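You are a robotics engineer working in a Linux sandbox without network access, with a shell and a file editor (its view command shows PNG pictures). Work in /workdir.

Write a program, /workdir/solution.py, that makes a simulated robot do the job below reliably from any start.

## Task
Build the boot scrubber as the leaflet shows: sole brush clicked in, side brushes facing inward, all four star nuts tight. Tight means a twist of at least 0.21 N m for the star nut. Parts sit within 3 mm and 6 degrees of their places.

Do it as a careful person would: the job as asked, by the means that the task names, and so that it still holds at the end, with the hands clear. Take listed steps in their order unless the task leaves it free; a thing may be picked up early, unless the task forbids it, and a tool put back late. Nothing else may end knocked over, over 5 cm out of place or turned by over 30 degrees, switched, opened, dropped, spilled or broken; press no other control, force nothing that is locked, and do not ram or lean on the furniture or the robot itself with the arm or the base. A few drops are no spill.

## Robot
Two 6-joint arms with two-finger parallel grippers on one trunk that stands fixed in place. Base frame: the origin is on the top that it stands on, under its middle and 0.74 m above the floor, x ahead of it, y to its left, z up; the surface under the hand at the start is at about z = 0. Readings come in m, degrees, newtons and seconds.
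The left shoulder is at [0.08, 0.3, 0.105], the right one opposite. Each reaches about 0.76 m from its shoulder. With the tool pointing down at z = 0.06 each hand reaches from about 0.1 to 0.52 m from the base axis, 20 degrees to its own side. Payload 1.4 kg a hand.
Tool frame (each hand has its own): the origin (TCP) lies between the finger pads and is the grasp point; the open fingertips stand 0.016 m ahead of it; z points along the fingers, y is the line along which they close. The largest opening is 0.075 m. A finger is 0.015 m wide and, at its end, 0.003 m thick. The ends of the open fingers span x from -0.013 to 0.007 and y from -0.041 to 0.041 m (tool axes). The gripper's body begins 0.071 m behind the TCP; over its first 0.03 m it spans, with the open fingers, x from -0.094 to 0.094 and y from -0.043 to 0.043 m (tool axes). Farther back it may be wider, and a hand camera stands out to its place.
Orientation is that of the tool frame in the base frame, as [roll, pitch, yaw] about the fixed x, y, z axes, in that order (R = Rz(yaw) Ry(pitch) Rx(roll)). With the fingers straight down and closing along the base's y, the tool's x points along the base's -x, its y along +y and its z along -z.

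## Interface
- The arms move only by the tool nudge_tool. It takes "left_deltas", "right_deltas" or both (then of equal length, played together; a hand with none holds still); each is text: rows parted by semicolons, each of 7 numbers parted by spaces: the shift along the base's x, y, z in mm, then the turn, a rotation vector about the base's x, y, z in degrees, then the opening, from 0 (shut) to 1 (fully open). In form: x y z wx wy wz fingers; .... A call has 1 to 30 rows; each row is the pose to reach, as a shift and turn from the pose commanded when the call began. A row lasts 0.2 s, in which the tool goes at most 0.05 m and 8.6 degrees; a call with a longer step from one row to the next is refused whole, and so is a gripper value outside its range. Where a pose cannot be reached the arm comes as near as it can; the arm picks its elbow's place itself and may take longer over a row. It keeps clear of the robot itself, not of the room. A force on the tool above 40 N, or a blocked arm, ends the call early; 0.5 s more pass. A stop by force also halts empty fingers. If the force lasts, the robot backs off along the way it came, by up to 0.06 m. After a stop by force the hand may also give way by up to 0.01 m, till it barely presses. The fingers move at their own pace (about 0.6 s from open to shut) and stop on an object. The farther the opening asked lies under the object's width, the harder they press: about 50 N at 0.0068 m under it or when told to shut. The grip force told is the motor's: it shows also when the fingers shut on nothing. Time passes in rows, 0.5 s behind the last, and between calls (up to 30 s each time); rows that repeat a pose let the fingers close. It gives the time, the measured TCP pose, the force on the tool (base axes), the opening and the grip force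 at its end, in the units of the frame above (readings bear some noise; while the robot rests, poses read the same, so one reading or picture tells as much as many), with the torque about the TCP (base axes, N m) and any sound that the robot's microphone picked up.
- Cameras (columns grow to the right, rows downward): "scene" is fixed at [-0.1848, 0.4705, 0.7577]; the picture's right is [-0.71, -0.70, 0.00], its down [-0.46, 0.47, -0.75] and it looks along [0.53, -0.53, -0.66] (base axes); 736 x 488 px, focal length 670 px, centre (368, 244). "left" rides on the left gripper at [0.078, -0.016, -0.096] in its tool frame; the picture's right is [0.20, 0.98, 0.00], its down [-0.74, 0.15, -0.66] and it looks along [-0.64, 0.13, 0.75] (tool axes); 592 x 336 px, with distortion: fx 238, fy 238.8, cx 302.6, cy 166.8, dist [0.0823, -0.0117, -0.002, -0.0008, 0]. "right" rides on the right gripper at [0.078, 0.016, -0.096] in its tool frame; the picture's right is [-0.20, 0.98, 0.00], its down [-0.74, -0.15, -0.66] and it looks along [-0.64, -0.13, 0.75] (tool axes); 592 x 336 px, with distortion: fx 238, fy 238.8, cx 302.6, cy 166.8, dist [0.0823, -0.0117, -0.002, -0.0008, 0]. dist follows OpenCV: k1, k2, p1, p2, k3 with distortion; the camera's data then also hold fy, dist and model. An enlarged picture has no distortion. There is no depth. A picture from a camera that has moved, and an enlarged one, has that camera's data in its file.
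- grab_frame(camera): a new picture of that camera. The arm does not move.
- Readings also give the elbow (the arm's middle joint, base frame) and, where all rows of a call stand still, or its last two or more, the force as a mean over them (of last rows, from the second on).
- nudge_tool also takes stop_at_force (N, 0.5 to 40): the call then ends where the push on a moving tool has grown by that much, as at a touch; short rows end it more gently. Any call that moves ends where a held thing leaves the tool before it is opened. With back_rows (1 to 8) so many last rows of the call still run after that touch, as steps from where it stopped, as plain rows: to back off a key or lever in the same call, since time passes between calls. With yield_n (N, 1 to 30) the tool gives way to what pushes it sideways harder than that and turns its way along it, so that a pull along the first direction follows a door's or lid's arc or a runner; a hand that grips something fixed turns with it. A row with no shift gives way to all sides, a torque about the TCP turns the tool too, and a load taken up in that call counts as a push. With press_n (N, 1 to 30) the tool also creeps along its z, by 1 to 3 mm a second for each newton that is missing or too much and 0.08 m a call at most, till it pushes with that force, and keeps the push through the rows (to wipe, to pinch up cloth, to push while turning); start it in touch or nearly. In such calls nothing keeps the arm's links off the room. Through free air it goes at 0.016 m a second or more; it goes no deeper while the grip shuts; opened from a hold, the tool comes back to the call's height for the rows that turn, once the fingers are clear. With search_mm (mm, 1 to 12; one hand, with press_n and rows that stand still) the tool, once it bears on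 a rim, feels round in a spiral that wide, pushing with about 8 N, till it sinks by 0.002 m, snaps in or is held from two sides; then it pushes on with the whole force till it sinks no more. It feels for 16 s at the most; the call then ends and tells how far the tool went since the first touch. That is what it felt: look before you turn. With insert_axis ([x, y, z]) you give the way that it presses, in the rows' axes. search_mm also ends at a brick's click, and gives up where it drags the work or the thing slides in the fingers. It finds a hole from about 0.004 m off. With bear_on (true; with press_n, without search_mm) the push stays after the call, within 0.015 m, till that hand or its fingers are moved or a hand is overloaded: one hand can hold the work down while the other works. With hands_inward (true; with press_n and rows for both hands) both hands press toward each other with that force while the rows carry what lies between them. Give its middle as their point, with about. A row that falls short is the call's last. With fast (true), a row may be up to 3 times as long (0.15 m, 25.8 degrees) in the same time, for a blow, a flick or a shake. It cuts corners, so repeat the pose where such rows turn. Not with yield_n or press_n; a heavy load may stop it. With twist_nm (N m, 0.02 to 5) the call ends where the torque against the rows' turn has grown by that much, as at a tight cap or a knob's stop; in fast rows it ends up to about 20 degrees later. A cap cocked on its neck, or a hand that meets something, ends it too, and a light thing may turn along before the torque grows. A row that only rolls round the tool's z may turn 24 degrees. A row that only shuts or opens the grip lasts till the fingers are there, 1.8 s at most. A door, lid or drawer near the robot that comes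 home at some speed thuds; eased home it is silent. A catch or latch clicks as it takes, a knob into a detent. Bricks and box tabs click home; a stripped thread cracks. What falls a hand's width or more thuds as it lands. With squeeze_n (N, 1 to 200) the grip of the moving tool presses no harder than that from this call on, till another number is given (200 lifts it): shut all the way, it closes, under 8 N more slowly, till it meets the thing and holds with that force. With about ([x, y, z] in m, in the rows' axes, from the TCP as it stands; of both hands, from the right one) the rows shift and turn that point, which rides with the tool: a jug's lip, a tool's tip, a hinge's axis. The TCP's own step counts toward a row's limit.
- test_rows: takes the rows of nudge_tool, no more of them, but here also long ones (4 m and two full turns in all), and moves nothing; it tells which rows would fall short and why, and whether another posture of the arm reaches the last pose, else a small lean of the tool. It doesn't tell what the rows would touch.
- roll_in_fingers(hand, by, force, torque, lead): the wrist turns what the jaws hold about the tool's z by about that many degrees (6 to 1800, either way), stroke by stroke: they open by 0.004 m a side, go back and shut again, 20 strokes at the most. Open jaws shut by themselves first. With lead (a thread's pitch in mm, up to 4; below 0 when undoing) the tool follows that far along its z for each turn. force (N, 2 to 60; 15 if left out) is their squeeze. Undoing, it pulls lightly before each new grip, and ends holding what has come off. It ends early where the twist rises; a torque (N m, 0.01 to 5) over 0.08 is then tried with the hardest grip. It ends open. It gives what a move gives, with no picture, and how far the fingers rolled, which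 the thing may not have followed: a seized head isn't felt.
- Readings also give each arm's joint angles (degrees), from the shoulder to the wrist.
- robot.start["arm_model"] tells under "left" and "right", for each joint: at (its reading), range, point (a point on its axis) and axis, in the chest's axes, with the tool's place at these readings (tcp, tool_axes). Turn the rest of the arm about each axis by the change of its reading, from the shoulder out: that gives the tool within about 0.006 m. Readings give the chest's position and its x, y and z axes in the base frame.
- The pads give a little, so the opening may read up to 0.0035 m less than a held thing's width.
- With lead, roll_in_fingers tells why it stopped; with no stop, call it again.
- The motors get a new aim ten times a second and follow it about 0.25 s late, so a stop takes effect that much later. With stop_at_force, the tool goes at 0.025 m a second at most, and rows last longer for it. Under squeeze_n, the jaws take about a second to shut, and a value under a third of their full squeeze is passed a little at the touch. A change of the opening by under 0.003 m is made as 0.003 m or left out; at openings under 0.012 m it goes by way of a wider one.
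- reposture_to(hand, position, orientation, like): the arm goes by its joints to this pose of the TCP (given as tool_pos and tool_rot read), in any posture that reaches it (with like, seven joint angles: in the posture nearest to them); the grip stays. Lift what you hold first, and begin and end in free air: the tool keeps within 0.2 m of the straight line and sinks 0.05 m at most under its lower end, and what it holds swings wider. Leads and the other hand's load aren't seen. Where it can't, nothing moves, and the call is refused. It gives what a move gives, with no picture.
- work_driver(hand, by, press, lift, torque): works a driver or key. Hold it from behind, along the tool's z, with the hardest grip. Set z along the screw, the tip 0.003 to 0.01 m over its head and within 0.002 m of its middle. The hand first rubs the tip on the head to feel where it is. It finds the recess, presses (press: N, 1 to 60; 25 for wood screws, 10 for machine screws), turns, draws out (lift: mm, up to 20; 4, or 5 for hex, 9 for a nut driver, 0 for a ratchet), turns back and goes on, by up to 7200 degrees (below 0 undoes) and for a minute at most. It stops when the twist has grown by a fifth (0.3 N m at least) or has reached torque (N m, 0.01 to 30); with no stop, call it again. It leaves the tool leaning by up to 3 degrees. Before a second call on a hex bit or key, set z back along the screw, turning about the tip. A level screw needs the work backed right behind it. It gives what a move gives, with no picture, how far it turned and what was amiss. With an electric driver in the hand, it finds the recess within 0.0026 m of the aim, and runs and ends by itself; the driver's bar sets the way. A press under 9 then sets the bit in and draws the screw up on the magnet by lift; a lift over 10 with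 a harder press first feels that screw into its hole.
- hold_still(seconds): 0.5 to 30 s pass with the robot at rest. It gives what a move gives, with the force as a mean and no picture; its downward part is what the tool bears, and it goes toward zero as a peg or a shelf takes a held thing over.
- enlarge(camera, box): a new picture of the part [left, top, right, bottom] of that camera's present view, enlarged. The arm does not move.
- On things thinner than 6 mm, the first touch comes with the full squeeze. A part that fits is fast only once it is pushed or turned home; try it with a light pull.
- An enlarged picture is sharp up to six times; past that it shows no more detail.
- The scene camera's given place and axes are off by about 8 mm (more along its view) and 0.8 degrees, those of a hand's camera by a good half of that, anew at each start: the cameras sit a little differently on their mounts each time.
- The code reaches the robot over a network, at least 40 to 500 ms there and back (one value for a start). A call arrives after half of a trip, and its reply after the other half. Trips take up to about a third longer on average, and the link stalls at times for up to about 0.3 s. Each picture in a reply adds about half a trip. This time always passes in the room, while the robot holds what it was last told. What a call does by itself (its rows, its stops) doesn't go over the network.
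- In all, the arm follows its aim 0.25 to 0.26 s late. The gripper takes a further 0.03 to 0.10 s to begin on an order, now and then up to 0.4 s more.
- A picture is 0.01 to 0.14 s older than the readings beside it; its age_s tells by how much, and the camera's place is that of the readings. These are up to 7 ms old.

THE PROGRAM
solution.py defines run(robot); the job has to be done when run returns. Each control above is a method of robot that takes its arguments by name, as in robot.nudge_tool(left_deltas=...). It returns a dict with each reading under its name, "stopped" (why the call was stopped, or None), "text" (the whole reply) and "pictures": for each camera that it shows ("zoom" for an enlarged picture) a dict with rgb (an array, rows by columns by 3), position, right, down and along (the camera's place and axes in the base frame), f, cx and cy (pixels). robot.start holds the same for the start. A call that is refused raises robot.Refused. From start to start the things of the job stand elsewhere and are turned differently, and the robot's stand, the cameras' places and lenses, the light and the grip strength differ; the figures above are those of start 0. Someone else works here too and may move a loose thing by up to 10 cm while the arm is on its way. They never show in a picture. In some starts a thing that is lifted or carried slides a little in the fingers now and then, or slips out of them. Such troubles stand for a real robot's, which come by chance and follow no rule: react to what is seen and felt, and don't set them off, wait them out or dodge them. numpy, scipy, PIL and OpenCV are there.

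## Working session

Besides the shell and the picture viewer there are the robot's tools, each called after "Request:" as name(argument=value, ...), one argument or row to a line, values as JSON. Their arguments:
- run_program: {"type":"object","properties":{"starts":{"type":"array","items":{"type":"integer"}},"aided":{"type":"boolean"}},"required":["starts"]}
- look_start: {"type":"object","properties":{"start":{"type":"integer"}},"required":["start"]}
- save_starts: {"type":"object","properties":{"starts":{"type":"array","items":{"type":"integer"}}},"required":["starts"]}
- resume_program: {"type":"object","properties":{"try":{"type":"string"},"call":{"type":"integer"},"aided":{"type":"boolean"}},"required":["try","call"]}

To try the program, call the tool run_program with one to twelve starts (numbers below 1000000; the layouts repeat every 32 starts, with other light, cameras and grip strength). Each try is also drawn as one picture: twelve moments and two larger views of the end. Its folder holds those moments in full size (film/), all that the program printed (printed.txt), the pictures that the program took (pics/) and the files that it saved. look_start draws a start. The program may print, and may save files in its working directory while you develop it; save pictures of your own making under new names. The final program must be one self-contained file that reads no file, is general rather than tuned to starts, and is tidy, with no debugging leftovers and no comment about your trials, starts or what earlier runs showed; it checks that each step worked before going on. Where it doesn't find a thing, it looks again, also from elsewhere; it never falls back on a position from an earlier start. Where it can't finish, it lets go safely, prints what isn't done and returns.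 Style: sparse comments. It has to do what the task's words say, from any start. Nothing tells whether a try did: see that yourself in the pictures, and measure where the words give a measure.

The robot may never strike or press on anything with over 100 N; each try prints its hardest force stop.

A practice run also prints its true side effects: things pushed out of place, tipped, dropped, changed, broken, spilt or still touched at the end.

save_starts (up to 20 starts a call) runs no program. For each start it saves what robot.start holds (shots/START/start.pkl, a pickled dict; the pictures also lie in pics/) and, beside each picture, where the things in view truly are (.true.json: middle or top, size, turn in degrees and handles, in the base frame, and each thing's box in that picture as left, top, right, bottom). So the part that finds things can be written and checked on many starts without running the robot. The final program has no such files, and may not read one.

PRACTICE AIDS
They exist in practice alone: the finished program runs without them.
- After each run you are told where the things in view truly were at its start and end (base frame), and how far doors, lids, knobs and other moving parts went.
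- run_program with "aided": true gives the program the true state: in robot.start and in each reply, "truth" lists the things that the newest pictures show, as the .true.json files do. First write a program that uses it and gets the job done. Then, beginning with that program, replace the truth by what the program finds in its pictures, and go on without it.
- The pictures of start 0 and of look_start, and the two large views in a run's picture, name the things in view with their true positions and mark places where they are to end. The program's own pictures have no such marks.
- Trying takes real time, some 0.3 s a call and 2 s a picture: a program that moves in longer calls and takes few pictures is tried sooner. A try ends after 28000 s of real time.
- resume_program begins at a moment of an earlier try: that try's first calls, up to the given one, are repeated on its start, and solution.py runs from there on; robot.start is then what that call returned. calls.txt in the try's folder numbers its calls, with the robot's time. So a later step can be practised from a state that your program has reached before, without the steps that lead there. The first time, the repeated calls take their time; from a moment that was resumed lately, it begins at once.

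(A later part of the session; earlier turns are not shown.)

```bash
cd /workdir && cat src/e_arm.py src/f_cell.py
```

```text
# ---------------------------------------------------------------- moving an arm

STIFFNESS = np.array([80.0, 80, 80, 10, 10, 10])
FRICTION = np.radians([0.25, 0.55, 0.45, 0.45, 0.55, 0.3])
SHAKE = np.radians([0.6, 1, -1, 1, 1, 0.7])
OPEN = 0.075


class Failed(Exception):
    """A step did not work out."""


class Arm:
    """One arm. Its q are joint readings, its poses are true poses in the room."""

    def __init__(self, robot, hand, cal, heard):
        self.robot, self.hand, self.cal, self.heard = robot, hand, cal, heard
        self.side = 1 if hand == "left" else -1
        self.held, self.in_hand = None, None
        self.read(robot.start)
        self.resync()
        self.opening = min(self.width, OPEN)

    def read(self, reply):
        self.reply, self.reading = reply, read_pose(reply, self.hand)
        self.q = ik(self.hand, self.reading)
        self.width = reply[self.hand + "_gripper_width"]
        self.force = np.array(reply[self.hand + "_ft_force"])
        self.heard.append(reply.get("heard", ""))
        return reply

    def resync(self):
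        """Takes the measured pose for the commanded one."""
        self.aim = self.q.copy()
        self.sent = fk(self.hand, self.aim + self.lean_into(self.aim))

    def tool(self):
        return self.cal.tool(self.hand, self.q)

    def sighted(self):
        """The readings with the joints' play taken into account."""
        return self.q + PLAY * np.tanh((ik(self.hand, self.sent) - self.lean_into(self.aim) - self.q) / 0.004)

    def aimed(self):
        return self.cal.tool(self.hand, self.aim)

    def joints(self, T):
        q = self.cal.joints(self.hand, T)
        if margin(q) < -1:
            raise Failed("the %s arm can't reach there" % self.hand)
        return q

    def lean_into(self, q, force=(0, 0, 0), torque=(0, 0, 0), at=(0, 0, 0)):
        """How far past q to command, so as to bear the load and exert this force (at a point of the tool)."""
        T, points, axes = chain(self.hand, q)
        moment = np.cross(apply(T, at) - points, force) + torque
        if self.held is not None:
            middle = apply(T @ self.in_hand, self.held.shape.middle)
            moment = moment + np.cross(middle - points, UP * WEIGHT[self.held.kind])
        return (moment * axes).sum(1) / STIFFNESS

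    def play(self, aims, extra=0.0, **options):
        """Runs through joint aims, one a row; extra is added to the commands."""
        poses = [self.sent]
        for q, more in zip(aims, np.broadcast_to(extra, (len(aims), 6))):
            A, B = poses[-1], fk(self.hand, np.clip(q + self.lean_into(q) + more, Q_LOW, Q_HIGH))
            d, a = apart(A, B)
            n = int(max(d / 0.048, a / (8.3 * DEG))) + 1
            poses += [between(A, B, (k + 1) / n) for k in range(n)]
        for k in range(1, len(poses), 30):
            R, p = self.sent[:3, :3], self.sent[:3, 3]
            text = ";".join(" ".join("%.3f" % v for v in [*(T[:3, 3] - p) * 1000, *rotvec(T[:3, :3] @ R.T) / DEG, self.opening / OPEN])
                            for T in poses[k:k + 30])
            try:
                reply = self.read(self.robot.nudge_tool(**{self.hand + "_deltas": text}, **options))
            except self.robot.Refused as why:
                raise Failed(str(why))
            self.sent = poses[k:k + 30][-1]
            trouble = reply["stopped"] or next((key for key in reply if "out of reach" in key), None)
            if trouble:
                self.resync()
                raise Failed(trouble)
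        self.aim = np.array(aims[-1])

    def sweep(self, path):
        """Follows straight lines in joint space."""
        step = 0.03 if self.held else 0.04
        aims, q0 = [], self.aim
        for q1 in path:
            n = 1
            while True:
                leg = q0 + (q1 - q0) * np.linspace(0, 1, n + 1)[:, None]
                poses = [fk(self.hand, q) for q in leg]
                longest = max(max(d / step, a / (7 * DEG)) for d, a in map(apart, poses, poses[1:]))
                if longest <= 1:
                    break
                n = int(n * longest) + 1
            aims += list(leg[1:])
            q0 = q1
        self.play([(self.aim + aims[0]) / 2] + aims + aims[-1:])
        d, a = apart(self.tool(), self.aimed())
        if d > 0.02 or a > 6 * DEG:
            self.resync()
            raise Failed("the %s arm didn't get there" % self.hand)

    def line(self, T, step):
        A = self.aimed()
        d, a = apart(A, T)
        n = int(max(d / step, a / (step * 5))) + 1
        return np.array([self.joints(between(A, T, u)) for u in np.linspace(0, 1, n + 1)[1:]])

    def glide(self, T, step=0.004, **options):
        """Goes straight to T, leading each joint by its friction."""
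        aims = self.line(T, step)
        lead = FRICTION * np.tanh((aims[-1] - self.aim) / (0.4 * DEG))
        self.play([*aims, aims[-1], aims[-1]], [lead] * (len(aims) + 1) + [lead * 0.5], **options)

    def settle(self, T, within=0.0012):
        """Shakes the joints free of their friction, so that the tool comes to rest at T."""
        q = self.joints(T)
        size = np.r_[np.linspace(1.5, 0.4, 12) * (-1) ** np.arange(12), 0]
        for _ in range(3):
            lead = list(self.line(T, 0.012)) if np.abs(q - self.aim).max() > DEG else []
            self.play(lead + [q] * 13, np.r_[np.zeros(len(lead)), size][:, None] * SHAKE)
            d, a = apart(self.tool(), T)
            if np.linalg.norm((self.tool() - T)[:3, 3] * [1, 1, 0.5]) < within and a < 0.5 * DEG:
                return
            trust = 1 if d > 0.003 else 0.5
            self.sent = fk(self.hand, ik(self.hand, self.sent) + trust * (self.q - q))

    def push(self, T, force):
        """Bears down at T with this force."""
        q = self.joints(T)
        self.play([q] * 5, [self.lean_into(q, -UP * max(force - less, 0)) for less in (3, 1.5, 0, 0, 0)])

    def wiggle(self, T, first, last):
        """Feels round T in a level spiral."""
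        turn = [r * rz(k * np.pi / 3)[:, 0] for k, r in enumerate(np.linspace(first, last, 18))]
        self.play([self.joints(shifted(T, d)) for d in [*turn, 0]])

    def follow(self, poses, force=0, **options):
        """Runs through tool poses, one a row, bearing down with this force."""
        aims = np.array([self.joints(T) for T in [*poses, poses[-1]]])
        lead = FRICTION * np.tanh(np.diff([self.aim, *aims], axis=0) / (0.3 * DEG))
        self.play(aims, lead + [self.lean_into(q, -UP * force) for q in aims], **options)

    def screw(self, poses, torque):
        """Turns what is gripped through these poses; gives how far it went and whether the torque stopped it."""
        start, stalled = self.tool(), False
        try:
            self.follow(poses[1:], 2, twist_nm=torque)
        except Failed as why:
            if "twist" not in str(why) and "torque" not in str(why):
                raise
            stalled = True
        return (0.5 - yaw_of(self.tool() @ inv(start))) % (2 * np.pi) - 0.5, stalled

    def unwind(self, poses):
        """Goes back to the first of these poses, by way of the others."""
        here = int(np.argmin([apart(self.aimed(), T)[1] for T in poses]))
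        self.follow(poses[here::-1])

    def grip(self, opening, **options):
        self.opening = float(np.clip(opening, 0, OPEN))
        self.read(self.robot.nudge_tool(**{self.hand + "_deltas": "0 0 0 0 0 0 %.3f" % (self.opening / OPEN)}, **options))

    def balls(self, q, opening=None, held=True):
        """Balls (middles, radii) that cover the arm and what it holds."""
        T, points, _ = self.cal.chain(self.hand, q)
        half = (self.width if opening is None else opening) / 2
        finger = FINGER_BALLS + [0, half, 0, 0]
        local = [finger, finger * [1, -1, 1, 1], PALM_BALLS, [[0.078, -0.016 * self.side, -0.096, 0.021]]]
        if held and self.held is not None:
            own = BALLS[self.held.kind]
            local.append(np.c_[apply(self.in_hand, own[:, :3]), own[:, 3]])
        local = np.vstack(local)
        u = np.linspace(0, 1, 6)[:, None]
        links = np.vstack([points[3] + (points[2] - points[3]) * u, points[2] + (points[1] - points[2]) * u[1:4]])
        return np.vstack([apply(T, local[:, :3]), links]), np.r_[local[:, 3], [0.045] * 9]

    def shapes(self, q, width):
        """The arm's solids with their poses."""
        T, points, _ = self.cal.chain(self.hand, q)
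        out = [(PALM, T)] + [(FINGERS[s], T @ pose(None, [0, s * width / 2, 0])) for s in (-1, 1)]
        for a, b in (points[1:3], points[2:4]):
            out.append((LIMB, pose(rz(np.arctan2(*(b - a)[1::-1])) @ ry(np.arccos(unit(b - a)[2])), a)))
        return out


# ---------------------------------------------------------------- the work cell

class Cell:
    """What is known of the room, with looking and free moves."""

    def __init__(self, robot):
        self.robot = robot
        self.cal = Calibration(robot.start)
        self.heard = []
        self.arms = {h: Arm(robot, h, self.cal, self.heard) for h in HANDS}
        self.gains = {name: grey_balance(pic["rgb"]) for name, pic in robot.start["pictures"].items()}
        self.lens = {name: View(pic, self.gains[name]) for name, pic in robot.start["pictures"].items()}
        self.frame, self.things = Thing("frame", np.eye(4)), []
        self.rng = np.random.default_rng(1)
        self.leash = 0.33
        self.views, self.mishaps, self.acting = [], [], None

    def other(self, arm):
        return self.arms[HANDS[arm.hand == "left"]]

    def standing(self, skip=()):
        held = [arm.held for arm in self.arms.values()]
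        return [t for t in [self.frame] + self.things if t not in held and t not in skip]

    def solids(self, skip=()):
        return [(t.shape, t.T) for t in self.standing(skip)]

    def clearance(self, arm, q, opening=None, held=True, skip=(), more=(), within=0.02):
        P, r = arm.balls(q, opening, held)
        outward = np.linalg.norm(P[:, :2] - BASE[arm.hand][:2], axis=1) + r
        least = min((P[:, 2] - r + 0.006 * (r < 0.003)).min(), GUARDED.gap(P[:-3], r[:-3], within), self.leash + within - outward.max())
        low, high = (P - r[:, None]).min(0) - within, (P + r[:, None]).max(0) + within
        for t in [*self.standing(skip), *more]:
            middle = t.middle()
            if np.linalg.norm(middle - np.clip(middle, low, high)) < np.linalg.norm(t.shape.high - t.shape.middle):
                least = min(least, t.shape.gap(apply(inv(t.T), P), r, within))
        return least

    def arm_gap(self, arm, q):
        other = self.other(arm)
        (P, r), (Q, s) = arm.balls(q), other.balls(other.aim)
        P, r, Q, s = P[r > 0.009], r[r > 0.009], Q[s > 0.009], s[s > 0.009]
        return (np.linalg.norm(P[:, None] - Q, axis=2) - r[:, None] - s).min() - 0.03

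    def hub(self, arm, heading, roll, radius=0.3, height=0.21):
        """Joints for a drawn-in pose above everything on the table."""
        p = BASE[arm.hand] * [1, 1, 0] + rz(heading) @ [radius, 0, height]
        q = ik(arm.hand, pose(tool_down(heading, (0.3 + 2 * (height - 0.15) + max(radius - 0.35, 0) * 1.5)), p))
        return np.r_[q[:5], roll]

    def raised(self, arm, q, by):
        T = shifted(arm.cal.tool(arm.hand, q), UP * by)
        for lean in (0, 0.15, 0.3, 0.45, 0.6):
            up = arm.cal.joints(arm.hand, pose(rz(q[0]) @ ry(-lean) @ rz(-q[0]) @ T[:3, :3], T[:3, 3]))
            if margin(up) > 1:
                return up
        return q

    def route(self, arm, goal, room):
        ends = [(fk(arm.hand, q), min(self.clearance(arm, q, within=room), self.arm_gap(arm, q))) for q in (arm.aim, goal)]
        known = {}

        def free(a, b):
            key = (a.tobytes(), b.tobytes())
            if key not in known:
                n = int(np.abs(b - a) @ [0.5, 0.45, 0.4, 0.25, 0.2, 0.1] / 0.02) + 2
                known[key] = all(clear(a + (b - a) * u) for u in self.rng.permutation(n)[:, None] / n + 1 / n)
            return known[key]

        def clear(q):
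            T = fk(arm.hand, q)
            need = min(room, *(gap - 0.002 + 0.12 * apart(T, E)[0] for E, gap in ends))
            return self.clearance(arm, q, within=room) >= need and self.arm_gap(arm, q) >= need

        def vias(q):
            return [q] + [self.raised(arm, q, by) for by in (0.04, 0.08, 0.14)]

        paths = [[a, b, goal] for a in vias(arm.aim) for b in vias(goal)]
        for size in ((0.38, 0.2), (0.3, 0.21), (0.24, 0.22), (0.28, 0.3)):
            hubs = [self.hub(arm, q[0], q[5], *size) for q in (arm.aim, goal)]
            paths += [[a, *hubs, b, goal] for a in vias(arm.aim) for b in vias(goal)]
        paths.sort(key=lambda path: np.abs(np.diff([arm.aim] + path, axis=0)).max(1).sum())
        for path in paths:
            legs = [(a, b) for a, b in zip([arm.aim] + path, path) if np.abs(a - b).max() > 1e-9]
            if all(free(a, b) for a, b in legs):
                return [b for _, b in legs]
        return None

    def travel(self, arm, goal, room=0.018):
        """Moves through free air to joints or to a tool pose."""
        goal = arm.joints(goal) if goal.ndim == 2 else goal
        path = self.route(arm, goal, room)
        if path is None and not self.parked(self.other(arm)):
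            self.park(self.other(arm))
            path = self.route(arm, goal, room)
        if path is None:
            path = self.route(arm, goal, room / 3)
        if path is None:
            raise Failed("no free way for the %s arm" % arm.hand)
        if path:
            arm.sweep(path)

    def rest(self, arm):
        return self.hub(arm, arm.side * 1.4, 0, 0.27, 0.22)

    def parked(self, arm):
        return np.abs(arm.aim - self.rest(arm)).max() < 0.02

    def park(self, arm):
        path = self.route(arm, self.rest(arm), 0.018) or self.route(arm, self.rest(arm), 0.006)
        if path:
            arm.sweep(path)

    def look(self, name, points=None, box=None):
        """A picture with the calibrated pose; enlarged to a box, or so as to show the given points."""
        arm, lens = self.arms.get(name), self.lens[name]
        if points is not None:
            lens.T = self.cal.camera(name, arm and arm.q)[0]
            uv = np.clip(lens.project(points), 0, lens.size)
            size = np.clip(max(np.ptp(uv, axis=0) / lens.size), 1 / 6, 1) * lens.size
            low = np.clip((uv.min(0) + uv.max(0) - size) / 2, 0, lens.size - size)
            box = *low, *(low + size)
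        if box is None:
            reply = self.robot.grab_frame(camera=name)
        else:
            reply = self.robot.enlarge(camera=name, box=[int(v) for v in box])
        self.heard.append(reply.get("heard", ""))
        view = View(next(iter(reply["pictures"].values())), self.gains[name])
        view.name, view.q = name, arm and arm.sighted()
        view.arms = {h: (a.q, a.width) for h, a in self.arms.items()}
        self.place_view(view)
        self.expose(view)
        return view

    def expose(self, view):
        """Scales a picture so that the bare table always looks equally bright."""
        uv = np.stack(np.meshgrid(*[np.linspace(5, n - 6, 24) for n in view.size]), -1).reshape(-1, 2)
        P, colour = view.on_plane(uv, 0), sample(view.rgb, uv) * view.gains
        bare = (np.ptp(colour, axis=1) < 0.12 * colour.mean(1)) & (colour.mean(1) > 70) & (np.abs(P[:, :2] - [0.35, 0]) < [0.35, 0.6]).all(1)
        bare[bare] = ~hidden(view, P[bare], view.hides + self.solids())
        if bare.sum() > 20:
            view.gains = view.gains * np.float32(160 / np.median(colour[bare]))

    def place_view(self, view):
        view.T = self.cal.camera(view.name, view.q)[0]
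        view.hides = [(FIXTURES, np.eye(4))] + [s for h, state in view.arms.items() for s in self.arms[h].shapes(*state)]
        if view.name in HANDS:
            view.tool = self.cal.tool(view.name, view.q)

    def in_the_way(self, but):
        held = [(arm.held.shape, arm.tool() @ arm.in_hand) for arm in self.arms.values() if arm.held not in (None, *but)]
        return held + [(t.shape, t.T) for t in self.standing(but) if t.kind != "wall"]

    def outline(self, thing):
        """A thing's shape and what lies before it; the frame comes with the parts that are fixed on it."""
        fixed = [t for t in self.things if t.checked and t.kind != "nut"] if thing is self.frame else []
        parts = [(thing.shape, np.eye(4), 1)] + [(t.shape, t.place, 0.5 * (t.kind != "sleeve")) for t in fixed]
        return joined(parts), self.in_the_way([thing, *fixed])

    def sight_landmark(self, view, thing, mark, need):
        """Fits a landmark in a view and learns from it; gives its pose as this view has it, or None."""
        shape, hides = self.outline(thing)
        cov = self.cal.spread(view.name, view.q, mark)
        sd = np.sqrt(np.diag(cov))
        start = np.clip(2.5 * (sd[:3].max() + 0.12 * sd[3:].max()), 0.004, 0.035)
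        reaches = [r for r in (0.035, 0.025, 0.018, 0.012, 0.008, 0.005, 0.003) if r < start * 1.3] + [0.002, 0.001, 0.001]
        args = [view], shape, self.cal.place(mark), cov, reaches, hides
        fit = Fit(*args)
        if fit.support < 0.55 and start > 0.004 and fit.count > 100:
            size, axes = np.linalg.eigh(cov[:3, :3])
            steps = cov[:, :3] @ axes[:, 1:] / np.sqrt(size[1:])
            fit = max(fit, best_fit(np.vstack([ring(1.2, 6), ring(2.4, 8)]) @ steps.T, *args), key=lambda f: f.support)
        if fit.support < need:
            return None
        M = inv(view.T) @ fit.T
        measured = fit.T @ twist(np.linalg.solve(fit.info + 25 * np.eye(6), np.linalg.solve(cov, fit.x)))
        self.cal.add(view.name, view.q, inv(view.T) @ measured, fit.info, mark)
        thing.T = self.cal.place(mark)
        self.place_view(view)
        return view.T @ M

    def sight_frame(self, view, need=0.45):
        seen = self.sight_landmark(view, self.frame, 0, need)
        self.place_frame()
        return seen

    def place_frame(self):
        self.frame.T = self.cal.place()
        for thing in self.things:
            if thing.seat is not None:
                thing.T = self.frame.T @ thing.place

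    def sight_fingers(self, arm):
        return self.cal.sight_fingers(arm.hand, [View(self.robot.start["pictures"][arm.hand], self.gains[arm.hand]), self.look(arm.hand)])

    def viewpoints(self, arm, count, headings, good=lambda C: True):
        """Random joint poses above everything on the table, with their camera poses."""
        out = []
        for _ in range(8000):
            draw = self.rng.uniform
            q = self.hub(arm, draw(*headings), draw(-1.8, 1.8), draw(0.18, min(self.leash - 0.05, 0.48)), draw(0.17, 0.24))
            q[3:5] += draw(-0.4, 0.4), draw(-0.6, 0.6)
            if margin(q) < 3:
                continue
            T = self.cal.tool(arm.hand, q)
            C = T @ self.cal.eye(arm.hand)
            if T[2, 3] > 0.17 and good(C) and self.clearance(arm, q, within=0.04) > 0.035 and self.arm_gap(arm, q) > 0.03:
                out.append((q, C))
                if len(out) == count:
                    break
        return out

    def calibrate(self, arm, wanted):
        """Shows the frame to a hand's camera from the poses that tell most about the arm."""
        middle = apply(self.frame.T, [0, 0, 0.02])

        def shows(C):
            x, y, z = apply(inv(C), middle)
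            return z > 0.15 and abs(x / z) < 0.5 and -0.45 < y / z < -0.1

        def gain(q):
            M, J, noise = self.cal.expected(arm.hand, q)
            blur = np.diag([0.001] * 3 + [0.006] * 3) ** 2 * np.linalg.norm(M[:3, 3]) ** 2 + noise
            return np.linalg.slogdet(np.eye(6) + np.linalg.solve(blur, J @ self.cal.cov @ J.T))[1] - 0.8 * np.abs(q - arm.aim).max()

        heading = bearing(arm.hand, middle)
        poses, good = [q for q, _ in self.viewpoints(arm, 60, (heading - 0.7, heading + 0.7), shows)], 0
        for _ in range(min(wanted + 4, len(poses))):
            if good < wanted and self.visit(arm, poses.pop(int(np.argmax([gain(q) for q in poses])))):
                view = self.views[-1]
                corners = apply(self.frame.T, self.frame.shape.corners)
                if good and max(np.ptp(view.project(corners), axis=0) / view.size) < 0.6:
                    view = self.look(arm.hand, np.vstack([corners + 0.012, corners - 0.012]))
                good += self.sight_frame(view) is not None
        return good

    def visit(self, arm, q):
        """Goes there and keeps a picture."""
        try:
            self.travel(arm, q, 0.03)
        except Failed:
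            return False
        self.views.append(self.look(arm.hand))
        return True
```

```bash
cd /workdir && cat src/g_survey.py
```

```text
# ---------------------------------------------------------------- finding things

CELL = 0.003
GRID = np.stack(np.meshgrid(np.arange(300) * CELL, np.arange(-260, 260) * CELL, indexing="ij"), -1)


def level(z, every=1):
    xy = GRID[every // 2::every, every // 2::every]
    return np.dstack([xy, np.full(xy.shape[:2], z)])


def sightliness(view, points, hides=(), enough=700):
    """How well a view shows these points, from 0 to 1."""
    P = points.reshape(-1, 3)
    Pc = apply(inv(view.T), P)
    ok = (Pc[:, 2] > 0.03) & view.inside(view.pixels(Pc))
    ok[ok] = ~hidden(view, P[ok], [*view.hides, *hides])
    far = np.linalg.norm(Pc, axis=1)
    worth = np.minimum(view.f[0] / far / enough, 1) ** 2 * ramp((view.T[2, 3] - P[:, 2]) / far, 0.2, 0.6)
    return (ok * worth).reshape(points.shape[:-1])


def plan_view(views, z, feature, hides=()):
    """The mean of a picture feature over the plane at height z, and how well each place is seen."""
    total, weight = np.zeros((2, *GRID.shape[:2]), np.float32)
    for view in views:
        w = cv2.resize(sightliness(view, level(z, 4), hides), GRID.shape[1::-1])
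        total += w * feature(view, view.project(level(z)))
        weight += w
    return total / (weight + 1e-6), weight


def greenness(view, uv):
    return sample(view.maps()[1][..., GREEN], uv)


def darkness(view, uv):
    return cv2.blur(sample(view.maps()[1][..., DARK], uv), (3, 3))


def woodiness(view, uv):
    return sample(view.maps()[1][..., WOOD] + view.maps()[1][..., DARK], uv)


def boredness(view, uv):
    """How much each place looks like a dark hole in a bright ring."""
    light = sample(view.maps()[0], uv).sum(2)
    rim = cv2.erode(light, np.uint8([[0, 1, 1, 1, 0], [1, 0, 0, 0, 1], [1, 0, 0, 0, 1], [1, 0, 0, 0, 1], [0, 1, 1, 1, 0]]))
    return cv2.GaussianBlur(cv2.dilate(ramp((rim - light) / (rim + 60), 0.04, 0.3), np.ones((5, 5))), (0, 0), 1)


def peaks(score, count, spacing, floor):
    score = score.copy()
    for _ in range(count):
        i, j = np.unravel_index(score.argmax(), score.shape)
        if score[i, j] < floor:
            return
        cv2.circle(score, (int(j), int(i)), int(spacing / CELL), -1, -1)
        yield i, j


def rectangles(plan, half, count, floor=0.1):
    """The poses at which a rectangle covers most of a plan view and leaves its rim bare."""
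    n = int(np.hypot(*half) / CELL) + 6
    xy = np.stack(np.meshgrid(*[np.arange(-n, n + 1) * CELL] * 2, indexing="ij"), -1)
    yaws, scores = np.arange(0, np.pi, np.pi / 60), []
    for yaw in yaws:
        out = (np.abs(xy @ rz(yaw)[:2, :2]) - half).max(2)
        inner, rim = out < 0, (out > 0.003) & (out < 0.015)
        scores.append(cv2.filter2D(plan.astype(np.float32), -1, inner / inner.sum() - rim / rim.sum()))
    best = np.argmax(scores, 0)
    return [pose(rz(yaws[best[at]]), [*GRID[at], 0]) for at in peaks(np.max(scores, 0), count, 0.5 * max(half), floor)]


def around(point, size):
    return point + np.vstack([np.eye(3), -np.eye(3)]) * size


def scatter(radius, spacing):
    """Points that fill a disc evenly."""
    k = np.arange(int(np.pi * (radius / spacing) ** 2))
    return np.c_[np.cos(k * 2.4), np.sin(k * 2.4)] * spacing * np.sqrt(k / np.pi)[:, None]


def resting(kind, R, at):
    """A part's pose with this rotation, its middle over a point and its lowest corner at that point's height."""
    shape = SHAPES[kind]
    return pose(R, [*(at[:2] - (R @ shape.middle)[:2]), at[2] - (shape.corners @ R[2]).min()])


def rests(kind, at, tilts):
    """The poses in which a small part can lie at a point."""
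    spins = (0, 17, 34) if kind == "nut" else (0,)
    return [resting(kind, rz(yaw * DEG) @ ry(-tilt * DEG), at) for tilt in tilts
            for yaw in (range(0, 360 if kind == "nut" else 180, 30) if tilt % 180 else spins)]


def spread_about(T, middle, sizes):
    """A spread, given in the room's axes about a thing's middle, in the thing's own frame."""
    A = adjoint(inv(T) @ pose(None, apply(T, middle)))
    return A @ np.diag(np.square(sizes)) @ A.T


def footprint(thing, P, grow=0.0):
    """Which points lie in a thing's box, as seen from above."""
    turn = rz(np.arctan2(*thing.T[1::-1, np.abs(thing.T[2, :2]).argmin()]))
    corners, Q = (apply(thing.T, thing.shape.corners) @ turn)[:, :2], (P @ turn)[..., :2]
    return ((Q > corners.min(0) - grow) & (Q < corners.max(0) + grow)).all(-1)


LARGE = {
    "board": (woodiness, 0.008, (0.21, 0.0275), 0.45),
    "side brush": (woodiness, 0.025, (0.026, 0.088), 0.62),
    "sole brush": (darkness, 0.032, (0.023, 0.06), 0.45),
    "stand": (woodiness, 0.008, (0.065, 0.03), 0.35),
}
NARROWING = [0.02, 0.012, 0.008, 0.005, 0.003, 0.002, 0.001, 0.001]
TILTS = {"sleeve": (0, 90), "nut": (0, 44, 90, 180)}
COUNT = {"board": 1, "side brush": 2, "sole brush": 1, "stand": 1, "scraper bar": 1, "nut": 4, "sleeve": 4}


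class Survey(Cell):
    def best_views(self, point, count, skip=()):
        solids = self.solids(skip)
        worth = [sightliness(view, around(point, 0.012), solids, 1500).mean() for view in self.views]
        views = [self.views[k] for k in np.argsort(worth)[::-1] if worth[k] > 0.01]
        scene = [view for view in views if view.name == "scene"]
        return [view for view in views if view not in scene[1:]][:count]

    def judge(self, kind, poses, views, sizes, reaches, skip=()):
        """The pose that the views bear out best, after fitting, as (support, pose)."""
        shape, hides, best = SHAPES[kind], self.solids(skip), (0.0, poses[0])
        for T in poses:
            fits = []
            for view in views:
                fits.append(Fit([view], shape, T, spread_about(T, shape.middle, sizes), reaches, hides))
                if len(fits) == 2 and np.mean([fit.support for fit in fits]) < best[0] - 0.15:
                    break
            support = np.array([fit.support for fit in fits])
            if fits and np.sort(support)[len(fits) // 4:].mean() > best[0]:
                weights = [fit.support ** 4 * np.linalg.inv(fit.cov + np.eye(6) * 0.001 ** 2) for fit in fits]
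                x = np.linalg.solve(sum(weights), sum(W @ fit.x for W, fit in zip(weights, fits)))
                best = np.sort(support)[len(fits) // 4:].mean(), T @ twist(x)
        return best

    def all_of(self, kind):
        return [t for t in self.things if t.kind == kind]

    def missing(self, kind):
        return COUNT[kind] - len(self.all_of(kind))

    def ground(self, xy):
        """The point under xy on which a small part would lie."""
        under = [t for t in self.standing() if t.kind in ("board", "frame") and footprint(t, np.r_[xy, 0], -0.002)]
        return np.r_[xy, {"board": 0.0085, "frame": PLATE / 1000}[under[0].kind] if under else 0]

    def vacant(self, grow):
        """Where on the grid something not yet known can be."""
        P = level(0)
        free = ramp(self.in_reach(P), 0, 0.1)
        for t in self.standing():
            free *= ~footprint(t, P, grow) | (t.kind in ("board", "frame") and grow > 0)
        mounts = (np.abs(np.abs(GRID) - [0.06, 0.3]) < [0.048, 0.11]).all(2)
        return free * ~mounts * (np.linalg.norm(GRID, axis=2) > 0.055 + grow)

    def judge_large(self, kind, poses, skip=()):
        views = self.best_views(apply(poses[0], SHAPES[kind].middle), 5, skip)
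        return self.judge(kind, poses, views, [0.012, 0.012, 0.002, 0.01, 0.01, 0.06], [0.015, 0.01, 0.006, 0.003, 0.002, 0.001], skip)

    def find_large(self, kind):
        feature, z, half, need = LARGE[kind]
        plan, weight = plan_view(self.views, z, feature, self.solids())
        model = "stand and bar" if kind == "stand" and self.missing("scraper bar") else kind
        self.adopt(kind, [self.judge_large(model, [T @ S for S in turns(2 if kind == "side brush" else 1)])
                          for T in rectangles(plan ** 3 * ramp(weight, 0, 0.2) * self.vacant(0), half, 8, 0.12)], need)

    def find_bar(self):
        for stand in self.all_of("stand"):
            self.adopt("scraper bar", [self.judge_large("scraper bar", [stand.T @ mm(0, 0, 8.5)])], 0.3)

    def taken(self, new):
        return any(t.shape.gap(apply(inv(t.T), new.middle()[None]), np.zeros(1)) < 0.005 for t in self.standing() if t.kind != "board")

    def adopt(self, kind, found, need):
        for support, T in sorted(found, key=lambda f: -f[0]):
            if support > need and self.missing(kind) and not self.taken(Thing(kind, T)):
                self.things.append(Thing(kind, T))

    def tie_views(self):
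        """Refines the calibration all over the table, with the large things as landmarks."""
        marks = {t: self.cal.new_landmark(t.T) for t in self.things if t.kind in LARGE}
        shown = [(sightliness(view, apply(t.T, t.shape.corners[::2]) + UP * 0.002, self.solids([t])).mean(), view, t)
                 for view in self.views for t in marks]
        for worth, view, thing in sorted(shown, key=lambda s: -s[0]):
            if worth > 0.15:
                self.place_view(view)
                self.sight_landmark(view, thing, marks[thing], 0.55)
        for thing, mark in [(self.frame, 0), *marks.items()]:
            thing.T = self.cal.place(mark)
        for view in self.views:
            self.place_view(view)
        self.cal.settle()

    def find_leaflet(self):
        """The leaflet stands behind the board, before the wall."""
        for board in self.all_of("board"):
            B = board.T @ pose(rz(np.pi * (board.T[:3, 1] @ board.T[:3, 3] < 0)))
            views = self.best_views(apply(B, [-0.14, 0.095, 0.02]), 6)
            support, T = self.judge("leaflet", [B @ mm(-x, 95, 0) for x in range(-20, 300, 35)], views,
                                    [0.02, 0.02, 0.002, 0.01, 0.01, 0.03], [0.03, 0.02, 0.012, 0.008, 0.004, 0.003])
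            if support > 0.45:
                self.things += [Thing("leaflet", T), Thing("wall", T @ mm(0, 196, 0))]
                self.leash = 1.0

    def spots(self, z, feature, blur):
        """Where a small part may be, by a picture feature."""
        plan, weight = plan_view(self.views, z, feature, self.solids())
        plan *= weight / (weight + 0.3) * self.vacant(0.004 * blur)
        plan = cv2.GaussianBlur(plan, (0, 0), blur) - cv2.GaussianBlur(plan, (0, 0), 9)
        return [self.ground(GRID[at]) for at in peaks(plan, 9, 0.02, 0.07)]

    def judge_small(self, kind, poses, views=None):
        views = views or self.best_views(apply(poses[0], SHAPES[kind].middle), 4)
        return self.judge(kind, poses, views, [0.007, 0.007, 0.002, 0.04, 0.04, 0.25], [0.009, 0.006, 0.003, 0.002, 0.001])

    def find_small(self, kind, plain):
        """Takes what plainly stands upright, then has a close look at the other likely places."""
        spots = self.spots(0.012, darkness, 2) if kind == "nut" else self.spots(0.04, boredness, 2)
        found = [self.judge_small(kind, rests(kind, at, [0])) for at in spots]
        self.adopt(kind, found, plain)
        if not self.missing(kind):
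            return
        if kind == "nut":
            found = [self.judge_small(kind, rests(kind, at, TILTS[kind])) for at, f in zip(spots, found) if 0.25 < f[0] <= plain]
        else:
            for at in self.spots(0.009, boredness, 1):
                found.append(self.judge_small(kind, [resting(kind, rz(a) @ ry(np.pi / 2), at + 0.019 * rz(a)[:, 0])
                                                     for a in np.arange(12) * np.pi / 6]))
        found = [f for f in found if f[0] > 0.45 and not self.taken(Thing(kind, f[1]))]
        for _, T in sorted(found, key=lambda f: -f[0])[:self.missing(kind) + 2]:
            if self.missing(kind) and not self.taken(Thing(kind, T)):
                middle = apply(T, SHAPES[kind].middle)
                views = self.close_looks(middle, 0.04)
                self.adopt(kind, [self.judge_small(kind, [T] + rests(kind, self.ground(middle[:2]), TILTS[kind]), views)], 0.52)

    def close_looks(self, point, size, skip=()):
        """Enlarged pictures of a spot, from the sides that show it best."""
        options, views, solids = [], [], self.solids(skip)
        for arm in self.arms.values():
            lens, heading = self.lens[arm.hand], bearing(arm.hand, point)
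            for q, lens.T in self.viewpoints(arm, 40, (heading - 0.8, heading + 0.8)):
                lens.hides = arm.shapes(q, arm.width)[:3]
                options.append((sightliness(lens, around(point, size / 2), solids, 2000).mean(), unit(lens.T[:3, 3] - point), arm, q))
        while options and len(views) < 3:
            worth, side, arm, q = options.pop(int(np.argmax([option[0] for option in options])))
            if worth < 0.003:
                break
            if self.visit(arm, q):
                views.append(self.look(arm.hand, around(point, size)))
                options = [(w * min(np.linalg.norm(s - side), 0.7), s, *rest) for w, s, *rest in options]
        return views

    def find_frame(self, view):
        plan, weight = plan_view([view], PLATE / 1000, greenness)
        places = rectangles(np.where(weight > 0.01, plan, 0.3), (0.122, 0.114), 1, 0.3)
        if not places:
            return False
        if view.name == "scene":
            view = self.look("scene", around(places[0][:3, 3], 0.17))
        spread = [0.02, 0.02, 0.012, 0.02, 0.02, 0.1] if view.name == "scene" else [0.03, 0.03, 0.03, 0.06, 0.06, 0.15]
        fits = [Fit([view], self.outline(self.frame)[0], places[0] @ S, spread, NARROWING) for S in turns(4)]
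        second, best = sorted(fits, key=lambda fit: fit.support)[-2:]
        if best.support < max(0.4, second.support + 0.08):
            return False
        self.move_frame(view, best)
        return True

    def move_frame(self, view, fit):
        self.cal.loosen(0.05, fit.T)
        self.cal.add(view.name, view.q, inv(view.T) @ fit.T, fit.info)
        self.place_frame()

    def frame_stays(self):
        """Whether the scene camera shows the frame about where it was."""
        self.cal.loosen(0.003)
        return self.sight_frame(self.look("scene", around(self.frame.T[:3, 3], 0.2)), 0.4) is not None

    def follow_frame(self):
        """Finds the frame again after it has been moved."""
        if self.frame_stays():
            return
        view, shape = self.look("scene", around(self.frame.T[:3, 3], 0.26)), self.outline(self.frame)[0]
        args = [view], shape, self.frame.T, [0.2, 0.2, 0.001, 0.003, 0.003, 1]
        starts = [[*at, 0, 0, 0, yaw] for at in scatter(0.11, 0.03) for yaw in np.arange(-2, 3) * 0.25]
        rough = sorted((Fit(*args, [0.02, 0.012, 0.006], start=x) for x in starts), key=lambda fit: fit.support)
        fit = best_fit([fit.x for fit in rough[-12:]], *args, NARROWING[1:])
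        self.move_frame(view, fit) if fit.support > 0.45 else self.locate_frame()

    def locate_frame(self):
        if self.find_frame(self.look("scene")):
            return
        for heading in (0.8, 0.3, 1.1, -0.1):
            for arm in self.arms.values():
                self.park(self.other(arm))
                if self.visit(arm, self.hub(arm, -arm.side * heading, 0, 0.24, 0.2)):
                    if self.find_frame(self.views[-1]) or self.find_frame(self.look("scene")):
                        return
        raise Failed("the frame isn't to be seen")

    def overview(self):
        """Keeps enlarged pictures of the scene camera's whole view."""
        self.views = [view for view in self.views if view.name != "scene"]
        for row in range(3):
            for column in range(3):
                box = (np.array([column, row, column, row]) * 0.3 + [0, 0, 0.4, 0.4]) * np.tile(self.lens["scene"].size, 2)
                self.lens["scene"].T = self.cal.camera("scene")[0]
                uv = self.lens["scene"].project(level(0, 10)[self.in_reach(level(0, 10)) > 0.2])
                if ((uv > box[:2]) & (uv < box[2:])).all(1).sum() > 25:
                    self.views.append(self.look("scene", box=box))

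    def in_reach(self, P):
        """How likely it is that a part lies at these points."""
        r = np.min([np.linalg.norm(P[..., :2] - BASE[h][:2], axis=-1) for h in HANDS], 0)
        return ramp(r, 0.82, 0.55) * ramp(r, 0.08, 0.12) * ramp(np.abs(P[..., 1]), 0.78, 0.55) * ramp(P[..., 0], 0, 0.12)

    def cover(self, arm, count, near=None):
        """Looks where the pictures so far show the least."""
        P, lens, solids = level(0.015, 8).reshape(-1, 3), self.lens[arm.hand], self.solids()
        wanted = self.in_reach(P) if near is None else np.exp(-((P - near)[:, :2] ** 2).sum(1) / 0.14 ** 2)
        enough = wanted.sum() * 0.002
        for t in self.standing():
            Q = apply(inv(t.T), P)
            wanted *= (np.maximum(t.shape.low - Q, Q - t.shape.high)[:, :2].max(1) > 0) | (t.kind == "board")
        wanted *= np.exp(-sum(sightliness(view, P, solids) for view in self.views))
        options = []
        for q, lens.T in self.viewpoints(arm, 80, sorted(np.array([-1.4, 1.2]) * arm.side)):
            lens.hides = arm.shapes(q, arm.width)[:3]
            options.append((q, sightliness(lens, P)))
        for _ in range(min(count, len(options))):
            q, seen = options.pop(int(np.argmax([seen @ wanted / (3 + np.abs(q - arm.aim).max()) for q, seen in options])))
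            if seen @ wanted > enough and self.visit(arm, q):
                wanted *= np.exp(-(seen + sightliness(self.views[-1], P, solids)) / 2)
        self.park(arm)

    def find_parts(self, plain=0.64):
        for kind in COUNT:
            if self.missing(kind) and kind in TILTS:
                self.find_small(kind, plain)
            elif self.missing(kind):
                self.find_large(kind) if kind in LARGE else self.find_bar()

    def survey(self):
        """Calibrates the arms and finds everything; they stay drawn in till the wall is known."""
        for arm in self.arms.values():
            arm.sweep([self.hub(arm, arm.q[0], 0, 0.24, 0.22)])
            self.park(arm)
            self.sight_fingers(arm)
        self.locate_frame()
        for _ in range(4):
            for arm in self.arms.values():
                self.calibrate(arm, 3)
                self.cover(arm, 3)
            self.sight_frame(self.look("scene", around(self.frame.T[:3, 3], 0.17)))
            self.overview()
            self.things = []
            self.find_large("board")
            self.find_leaflet()
            if self.all_of("wall"):
                break
        else:
            raise Failed("the leaflet and the wall behind it aren't to be seen")
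        for arm in self.arms.values():
            self.calibrate(arm, 4)
            self.cover(arm, 4)
        for kind in list(LARGE)[1:]:
            self.find_large(kind)
        self.tie_views()
        self.find_parts()

    def survey_again(self, near=None):
        """Looks anew, round a point or everywhere, and forgets what no longer is where it was."""
        for arm in self.arms.values():
            self.park(arm)
        self.views = []
        self.overview()
        for arm in self.arms.values():
            self.cover(arm, 6 if near is None else 4, near)
        for thing in [t for t in self.standing() if t.kind in COUNT and t.seat is None]:
            views = self.best_views(thing.middle(), 3, [thing])
            if len(views) == 3 and self.judge(thing.kind, [thing.T], views, [0.004] * 3 + [0.03] * 3, [0.006, 0.003, 0.002, 0.001], [thing])[0] < 0.35:
                self.things.remove(thing)
        self.find_parts(1.0)
```

```bash
cd /workdir && cat src/h_plan.py
```

```text
# ---------------------------------------------------------------- planning

HOVER = 0.06
ABOVE = 0.012
SKEW = {"scraper bar": 0.45}
Way = namedtuple("Way", "cost arm turn grip opening skew", defaults=[0, np.eye(4)])


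def width_in(kind, grip):
    return np.ptp(SHAPES[kind].corners @ grip[:3, 1])


def hover(kind, G):
    return G @ pose(None, [0 if kind in ROUND else 0.025, 0, -HOVER])


def lifted(G, skew):
    return shifted(G, G[:3, :3] @ skew[:3, :3] @ G[2, :3] * 0.03)


def lying_grips(thing):
    """Tool poses on a part that doesn't stand upright, each with a cost."""
    middle = apply(thing.T, [0, 0, 0.0115]) if thing.kind == "nut" else thing.middle()
    floor, out = apply(thing.T, thing.shape.corners)[:, 2].min(), []
    for axis in [S[:3, 0] for S in turns(36 if thing.kind in ROUND else 4)] + [UP, -UP]:
        y, width = thing.T[:3, :3] @ axis, np.ptp(thing.shape.corners @ axis)
        for lean in range(-45, 51, 5) if abs(y[2]) < 0.2 and width < 0.06 else ():
            z = rot(y * lean * DEG) @ unit(y * y[2] - UP)
            R = np.c_[np.cross(y, z), y, z]
            room = middle[2] - floor - 0.002 - 0.005 * abs(R[2, 0]) - (width / 2 + 0.007) * abs(y[2])
            past = min(room / -z[2], 0.0145)
            if past > 0.0035 or thing.kind not in ROUND:
                out.append((inv(thing.T) @ pose(R, middle + z * (past - 0.0145)), abs(lean) / 25 + 6 * abs(y[2])))
    return out


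class Planner(Survey):
    def loose(self, kind):
        return [t for t in self.all_of(kind) if t.seat is None]

    def free_seats(self, kind):
        taken = [t.seat for t in self.all_of(kind)]
        return [k for k in range(len(SEATS[kind])) if k not in taken]

    def rate(self, arm, poses, opening, skip=(), more=()):
        """The cost of passing through these tool poses, by joint margins and clearance."""
        qs, room = [], 0.012
        for T in poses:
            qs.append(self.cal.joints(arm.hand, T))
            if margin(qs[-1]) < 1.5:
                return np.inf
        for q in qs:
            room = self.clearance(arm, q, opening, False, skip, more, room)
            if room < 0.001:
                return np.inf
        return 8 / min(map(margin, qs)) + 0.004 / room

    def rate_pick(self, arm, thing, grip, skew=np.eye(4)):
        """The cost of taking a part with this grip, and the opening for it."""
        G, best = thing.T @ grip @ skew, (np.inf, 0)
        if margin(self.cal.joints(arm.hand, lifted(G, skew))) < 1:
            return best
        poses = G, backed(G, 0.02), backed(G, 0.045), hover(thing.kind, G)
        for k, extra in enumerate((0.024, 0.016, 0.01)):
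            opening = min(width_in(thing.kind, grip) + extra, OPEN)
            best = min(best, (self.rate(arm, poses, opening, more=[thing]) + 0.7 * k + self.misgiving(arm, G), opening))
            if best[0] < 2:
                break
        return best

    def misgiving(self, arm, G):
        """An extra cost for tool poses like those at which something went wrong."""
        return sum(4 * np.exp(-(d / 0.03) ** 2 - (a / 0.35) ** 2) for d, a in (apart(G, T) for hand, T in self.mishaps if hand == arm.hand))

    def ways_to_pick(self, thing):
        """The ways to take a part as it lies, cheapest first."""
        up = FLIPS.get(thing.kind, np.eye(4)) if thing.T[2, 2] < 0 else np.eye(4)
        if (thing.T @ up)[2, 2] > 0.95:
            grips, likes = GRIPS[thing.kind], [up @ S for S in ALIKE[thing.kind]]
        else:
            grips, likes = lying_grips(thing), [np.eye(4)]
        ways = []
        for arm in self.arms.values():
            for grip, cost in grips:
                more, opening, S = min(((*self.rate_pick(arm, thing, S @ grip), S) for S in likes), key=lambda o: o[0])
                if more < np.inf:
                    ways.append(Way(cost + more, arm, S, grip, opening))
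        if grips and sum(way.cost < 6 for way in ways) < 3:
            ways += self.odd_ways(thing, [(S @ grip, cost) for S in likes for grip, cost in grips])
        return sorted(ways, key=lambda way: way.cost)

    def odd_ways(self, thing, grips):
        """Variations of the usual grips for a part that is far off or hemmed in. With a skew, the part turns to meet the pads."""
        ways, draw = [], self.rng.uniform
        for k in range(4000):
            arm, (grip, cost) = self.arms[HANDS[k % 2]], grips[self.rng.integers(len(grips))]
            G = thing.T @ pose(rz(draw(-0.25, 0.25) * (thing.kind in ROUND))) @ grip
            lengthwise = unit(np.cross(G[:3, 1], UP))
            shallow, along, tilt = draw(0, 0.007), draw(-0.012, 0.012) * (thing.kind not in ROUND), draw(-1, 1) * SKEW.get(thing.kind, 0.2)
            grip, skew = inv(thing.T) @ shifted(backed(G, shallow), lengthwise * along), pose(rot(lengthwise @ G[:3, :3] * tilt))
            more, opening = self.rate_pick(arm, thing, grip, skew)
            if more < np.inf:
                ways.append(Way(cost + more + 1 + 300 * shallow + 60 * abs(along) + 12 * abs(tilt), arm, np.eye(4), grip, opening, skew))
            if len(ways) == 60:
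                break
        return sorted(ways, key=lambda way: way.cost)[:15]

    def rate_seat(self, arm, thing, grip, place, lift):
        G, entry = self.frame.T @ place @ grip, ENTRY[thing.kind]
        low = shifted(G, UP * lift)
        poses = shifted(G, UP * (entry + ABOVE)), low, shifted(G, UP * (entry + lift) / 2), backed(low, 0.03)
        cost = self.rate(arm, poses, min(width_in(thing.kind, grip) + 0.01, OPEN), [thing])
        return cost + (self.misgiving(arm, G) + 100 * lift if cost < np.inf else 0)

    def best_place(self, arm, thing, grip, seat):
        """(cost, the part's pose on the frame, how high over that it is let go) for a part held this way."""
        kind, best = thing.kind, (np.inf, None, 0)
        for flip in [np.eye(4)] + [FLIPS[kind]] * (kind in FLIPS) if kind in FLIPS else [np.eye(4)]:
            for S in ALIKE[kind] if (flip @ grip)[2, 2] < 0.3 else ():
                place = SEATS[kind][seat] @ S @ flip
                for lift in LIFTS.get(kind, [0]):
                    cost = self.rate_seat(arm, thing, grip, place, lift) if 100 * lift < best[0] else np.inf
                    if cost < best[0]:
                        best = cost, place, lift
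        return best

    def direct_ways(self, thing, seats, known):
        """For each seat the cheapest (cost, way) that brings a part there in one go."""
        best = {seat: (np.inf, None) for seat in seats}
        for way in self.ways_to_pick(thing):
            for seat in seats:
                if way.cost + 0.5 < best[seat][0]:
                    key = way.arm.hand, way.grip.tobytes(), seat
                    if key not in known:
                        known[key] = self.best_place(way.arm, thing, way.grip, seat)[0]
                    best[seat] = min(best[seat], (way.cost + known[key], way), key=lambda o: o[0])
        return best

    def next_move(self, kind):
        """Shares the loose parts out among the free seats; gives the easiest (part, seat, way or None)."""
        things, seats, known = self.loose(kind), self.free_seats(kind), {}
        ways = [self.direct_ways(thing, seats, known) for thing in things]
        shares = [list(zip(range(len(things)), order)) for order in permutations(seats, len(things))]
        share = min(shares, key=lambda share: sum(min(ways[k][seat][0], 50) for k, seat in share))
        k, seat = min(share, key=lambda pair: ways[pair[0]][pair[1]][0])
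        return things[k], seat, ways[k][seat][1]

    def stations(self, thing):
        """Poses on bare table for putting a part down on its way, the handiest first."""
        P = level(0, 12).reshape(-1, 3)
        reach = np.sort([np.linalg.norm(P[:, :2] - BASE[h][:2], axis=1) for h in HANDS], 0)
        handy = np.abs(reach[0] - 0.33) + 0.4 * np.maximum(reach[1] - 0.42, 0) + self.rng.uniform(0, 0.06, len(P))
        others, out = [t for t in self.standing([thing])], []
        for at in P[np.argsort(handy)[:250]]:
            for tilt in (0, 90) if thing.kind in ROUND and abs(thing.T[2, 2]) < 0.95 or thing.kind == "nut" and thing.T[2, 2] < 0 else (0,):
                for yaw in self.rng.uniform(0, 2 * np.pi, 1 if thing.kind in ROUND else 3):
                    new = Thing(thing.kind, resting(thing.kind, rz(yaw) @ ry(tilt * DEG), at))
                    B, r = apply(new.T, BALLS[thing.kind][:, :3]), BALLS[thing.kind][:, 3]
                    if at[0] > 0.12 and all(shape.gap(apply(inv(T), B), r) > 0.025 for shape, T in [(GUARDED, np.eye(4))] + self.solids([thing])):
                        out.append(new)
        return out[:150]

    def plan_detour(self, thing, seat, ways):
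        """A way of holding a part, and a pose on the table from which it can be brought to its seat."""
        known, onward, kind = {}, {}, thing.kind
        likes = ALIKE[kind] + [S @ FLIPS[kind] for S in ALIKE[kind] if kind in FLIPS]
        self.things.remove(thing)
        best = np.inf, None, None
        for station in self.stations(thing):
            for way in ways:
                grips = [S @ way.grip for S in likes if (station.T @ S @ way.grip)[2, 2] < -0.5]
                cost, grip = min(((self.rate_pick(way.arm, station, grip)[0], grip) for grip in grips), key=lambda o: o[0], default=(np.inf, 0))
                if cost + way.cost + 1 < best[0]:
                    if station not in onward:
                        onward[station] = self.direct_ways(station, [seat], known)[seat][0]
                    total = cost + way.cost + onward[station]
                    if total < best[0]:
                        best = total, way, station.T @ grip @ inv(way.grip)
            if len(onward) > (6 if best[1] else 40):
                break
        self.things.append(thing)
        return best[1:]

    def plan_strokes(self, seat):
        """The arm and its tool poses on a nut for the longest clockwise stroke."""
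        best = -np.inf, None, None
        for arm in self.arms.values():
            for grip, cost in GRIPS["nut"]:
                poses = [SEATS["nut"][seat] @ S @ grip for S in turns(48)[::-1]]
                costs = [self.rate(arm, [self.frame.T @ G, shifted(self.frame.T @ G, UP * 0.02)], 0.046, self.all_of("nut")) for G in poses]
                for first in range(48):
                    count = next((n for n in range(30) if costs[(first + n) % 48] > 3.5), 30)
                    run = (poses + poses)[first:first + count]
                    worth = count - 3 * cost - (2 * self.misgiving(arm, self.frame.T @ run[0]) if run else 0)
                    if count > 5 and worth > best[0] and self.rate(arm, [backed(self.frame.T @ run[0], 0.045)], 0.046) < np.inf:
                        best = worth, arm, run
        return best[1:]
```

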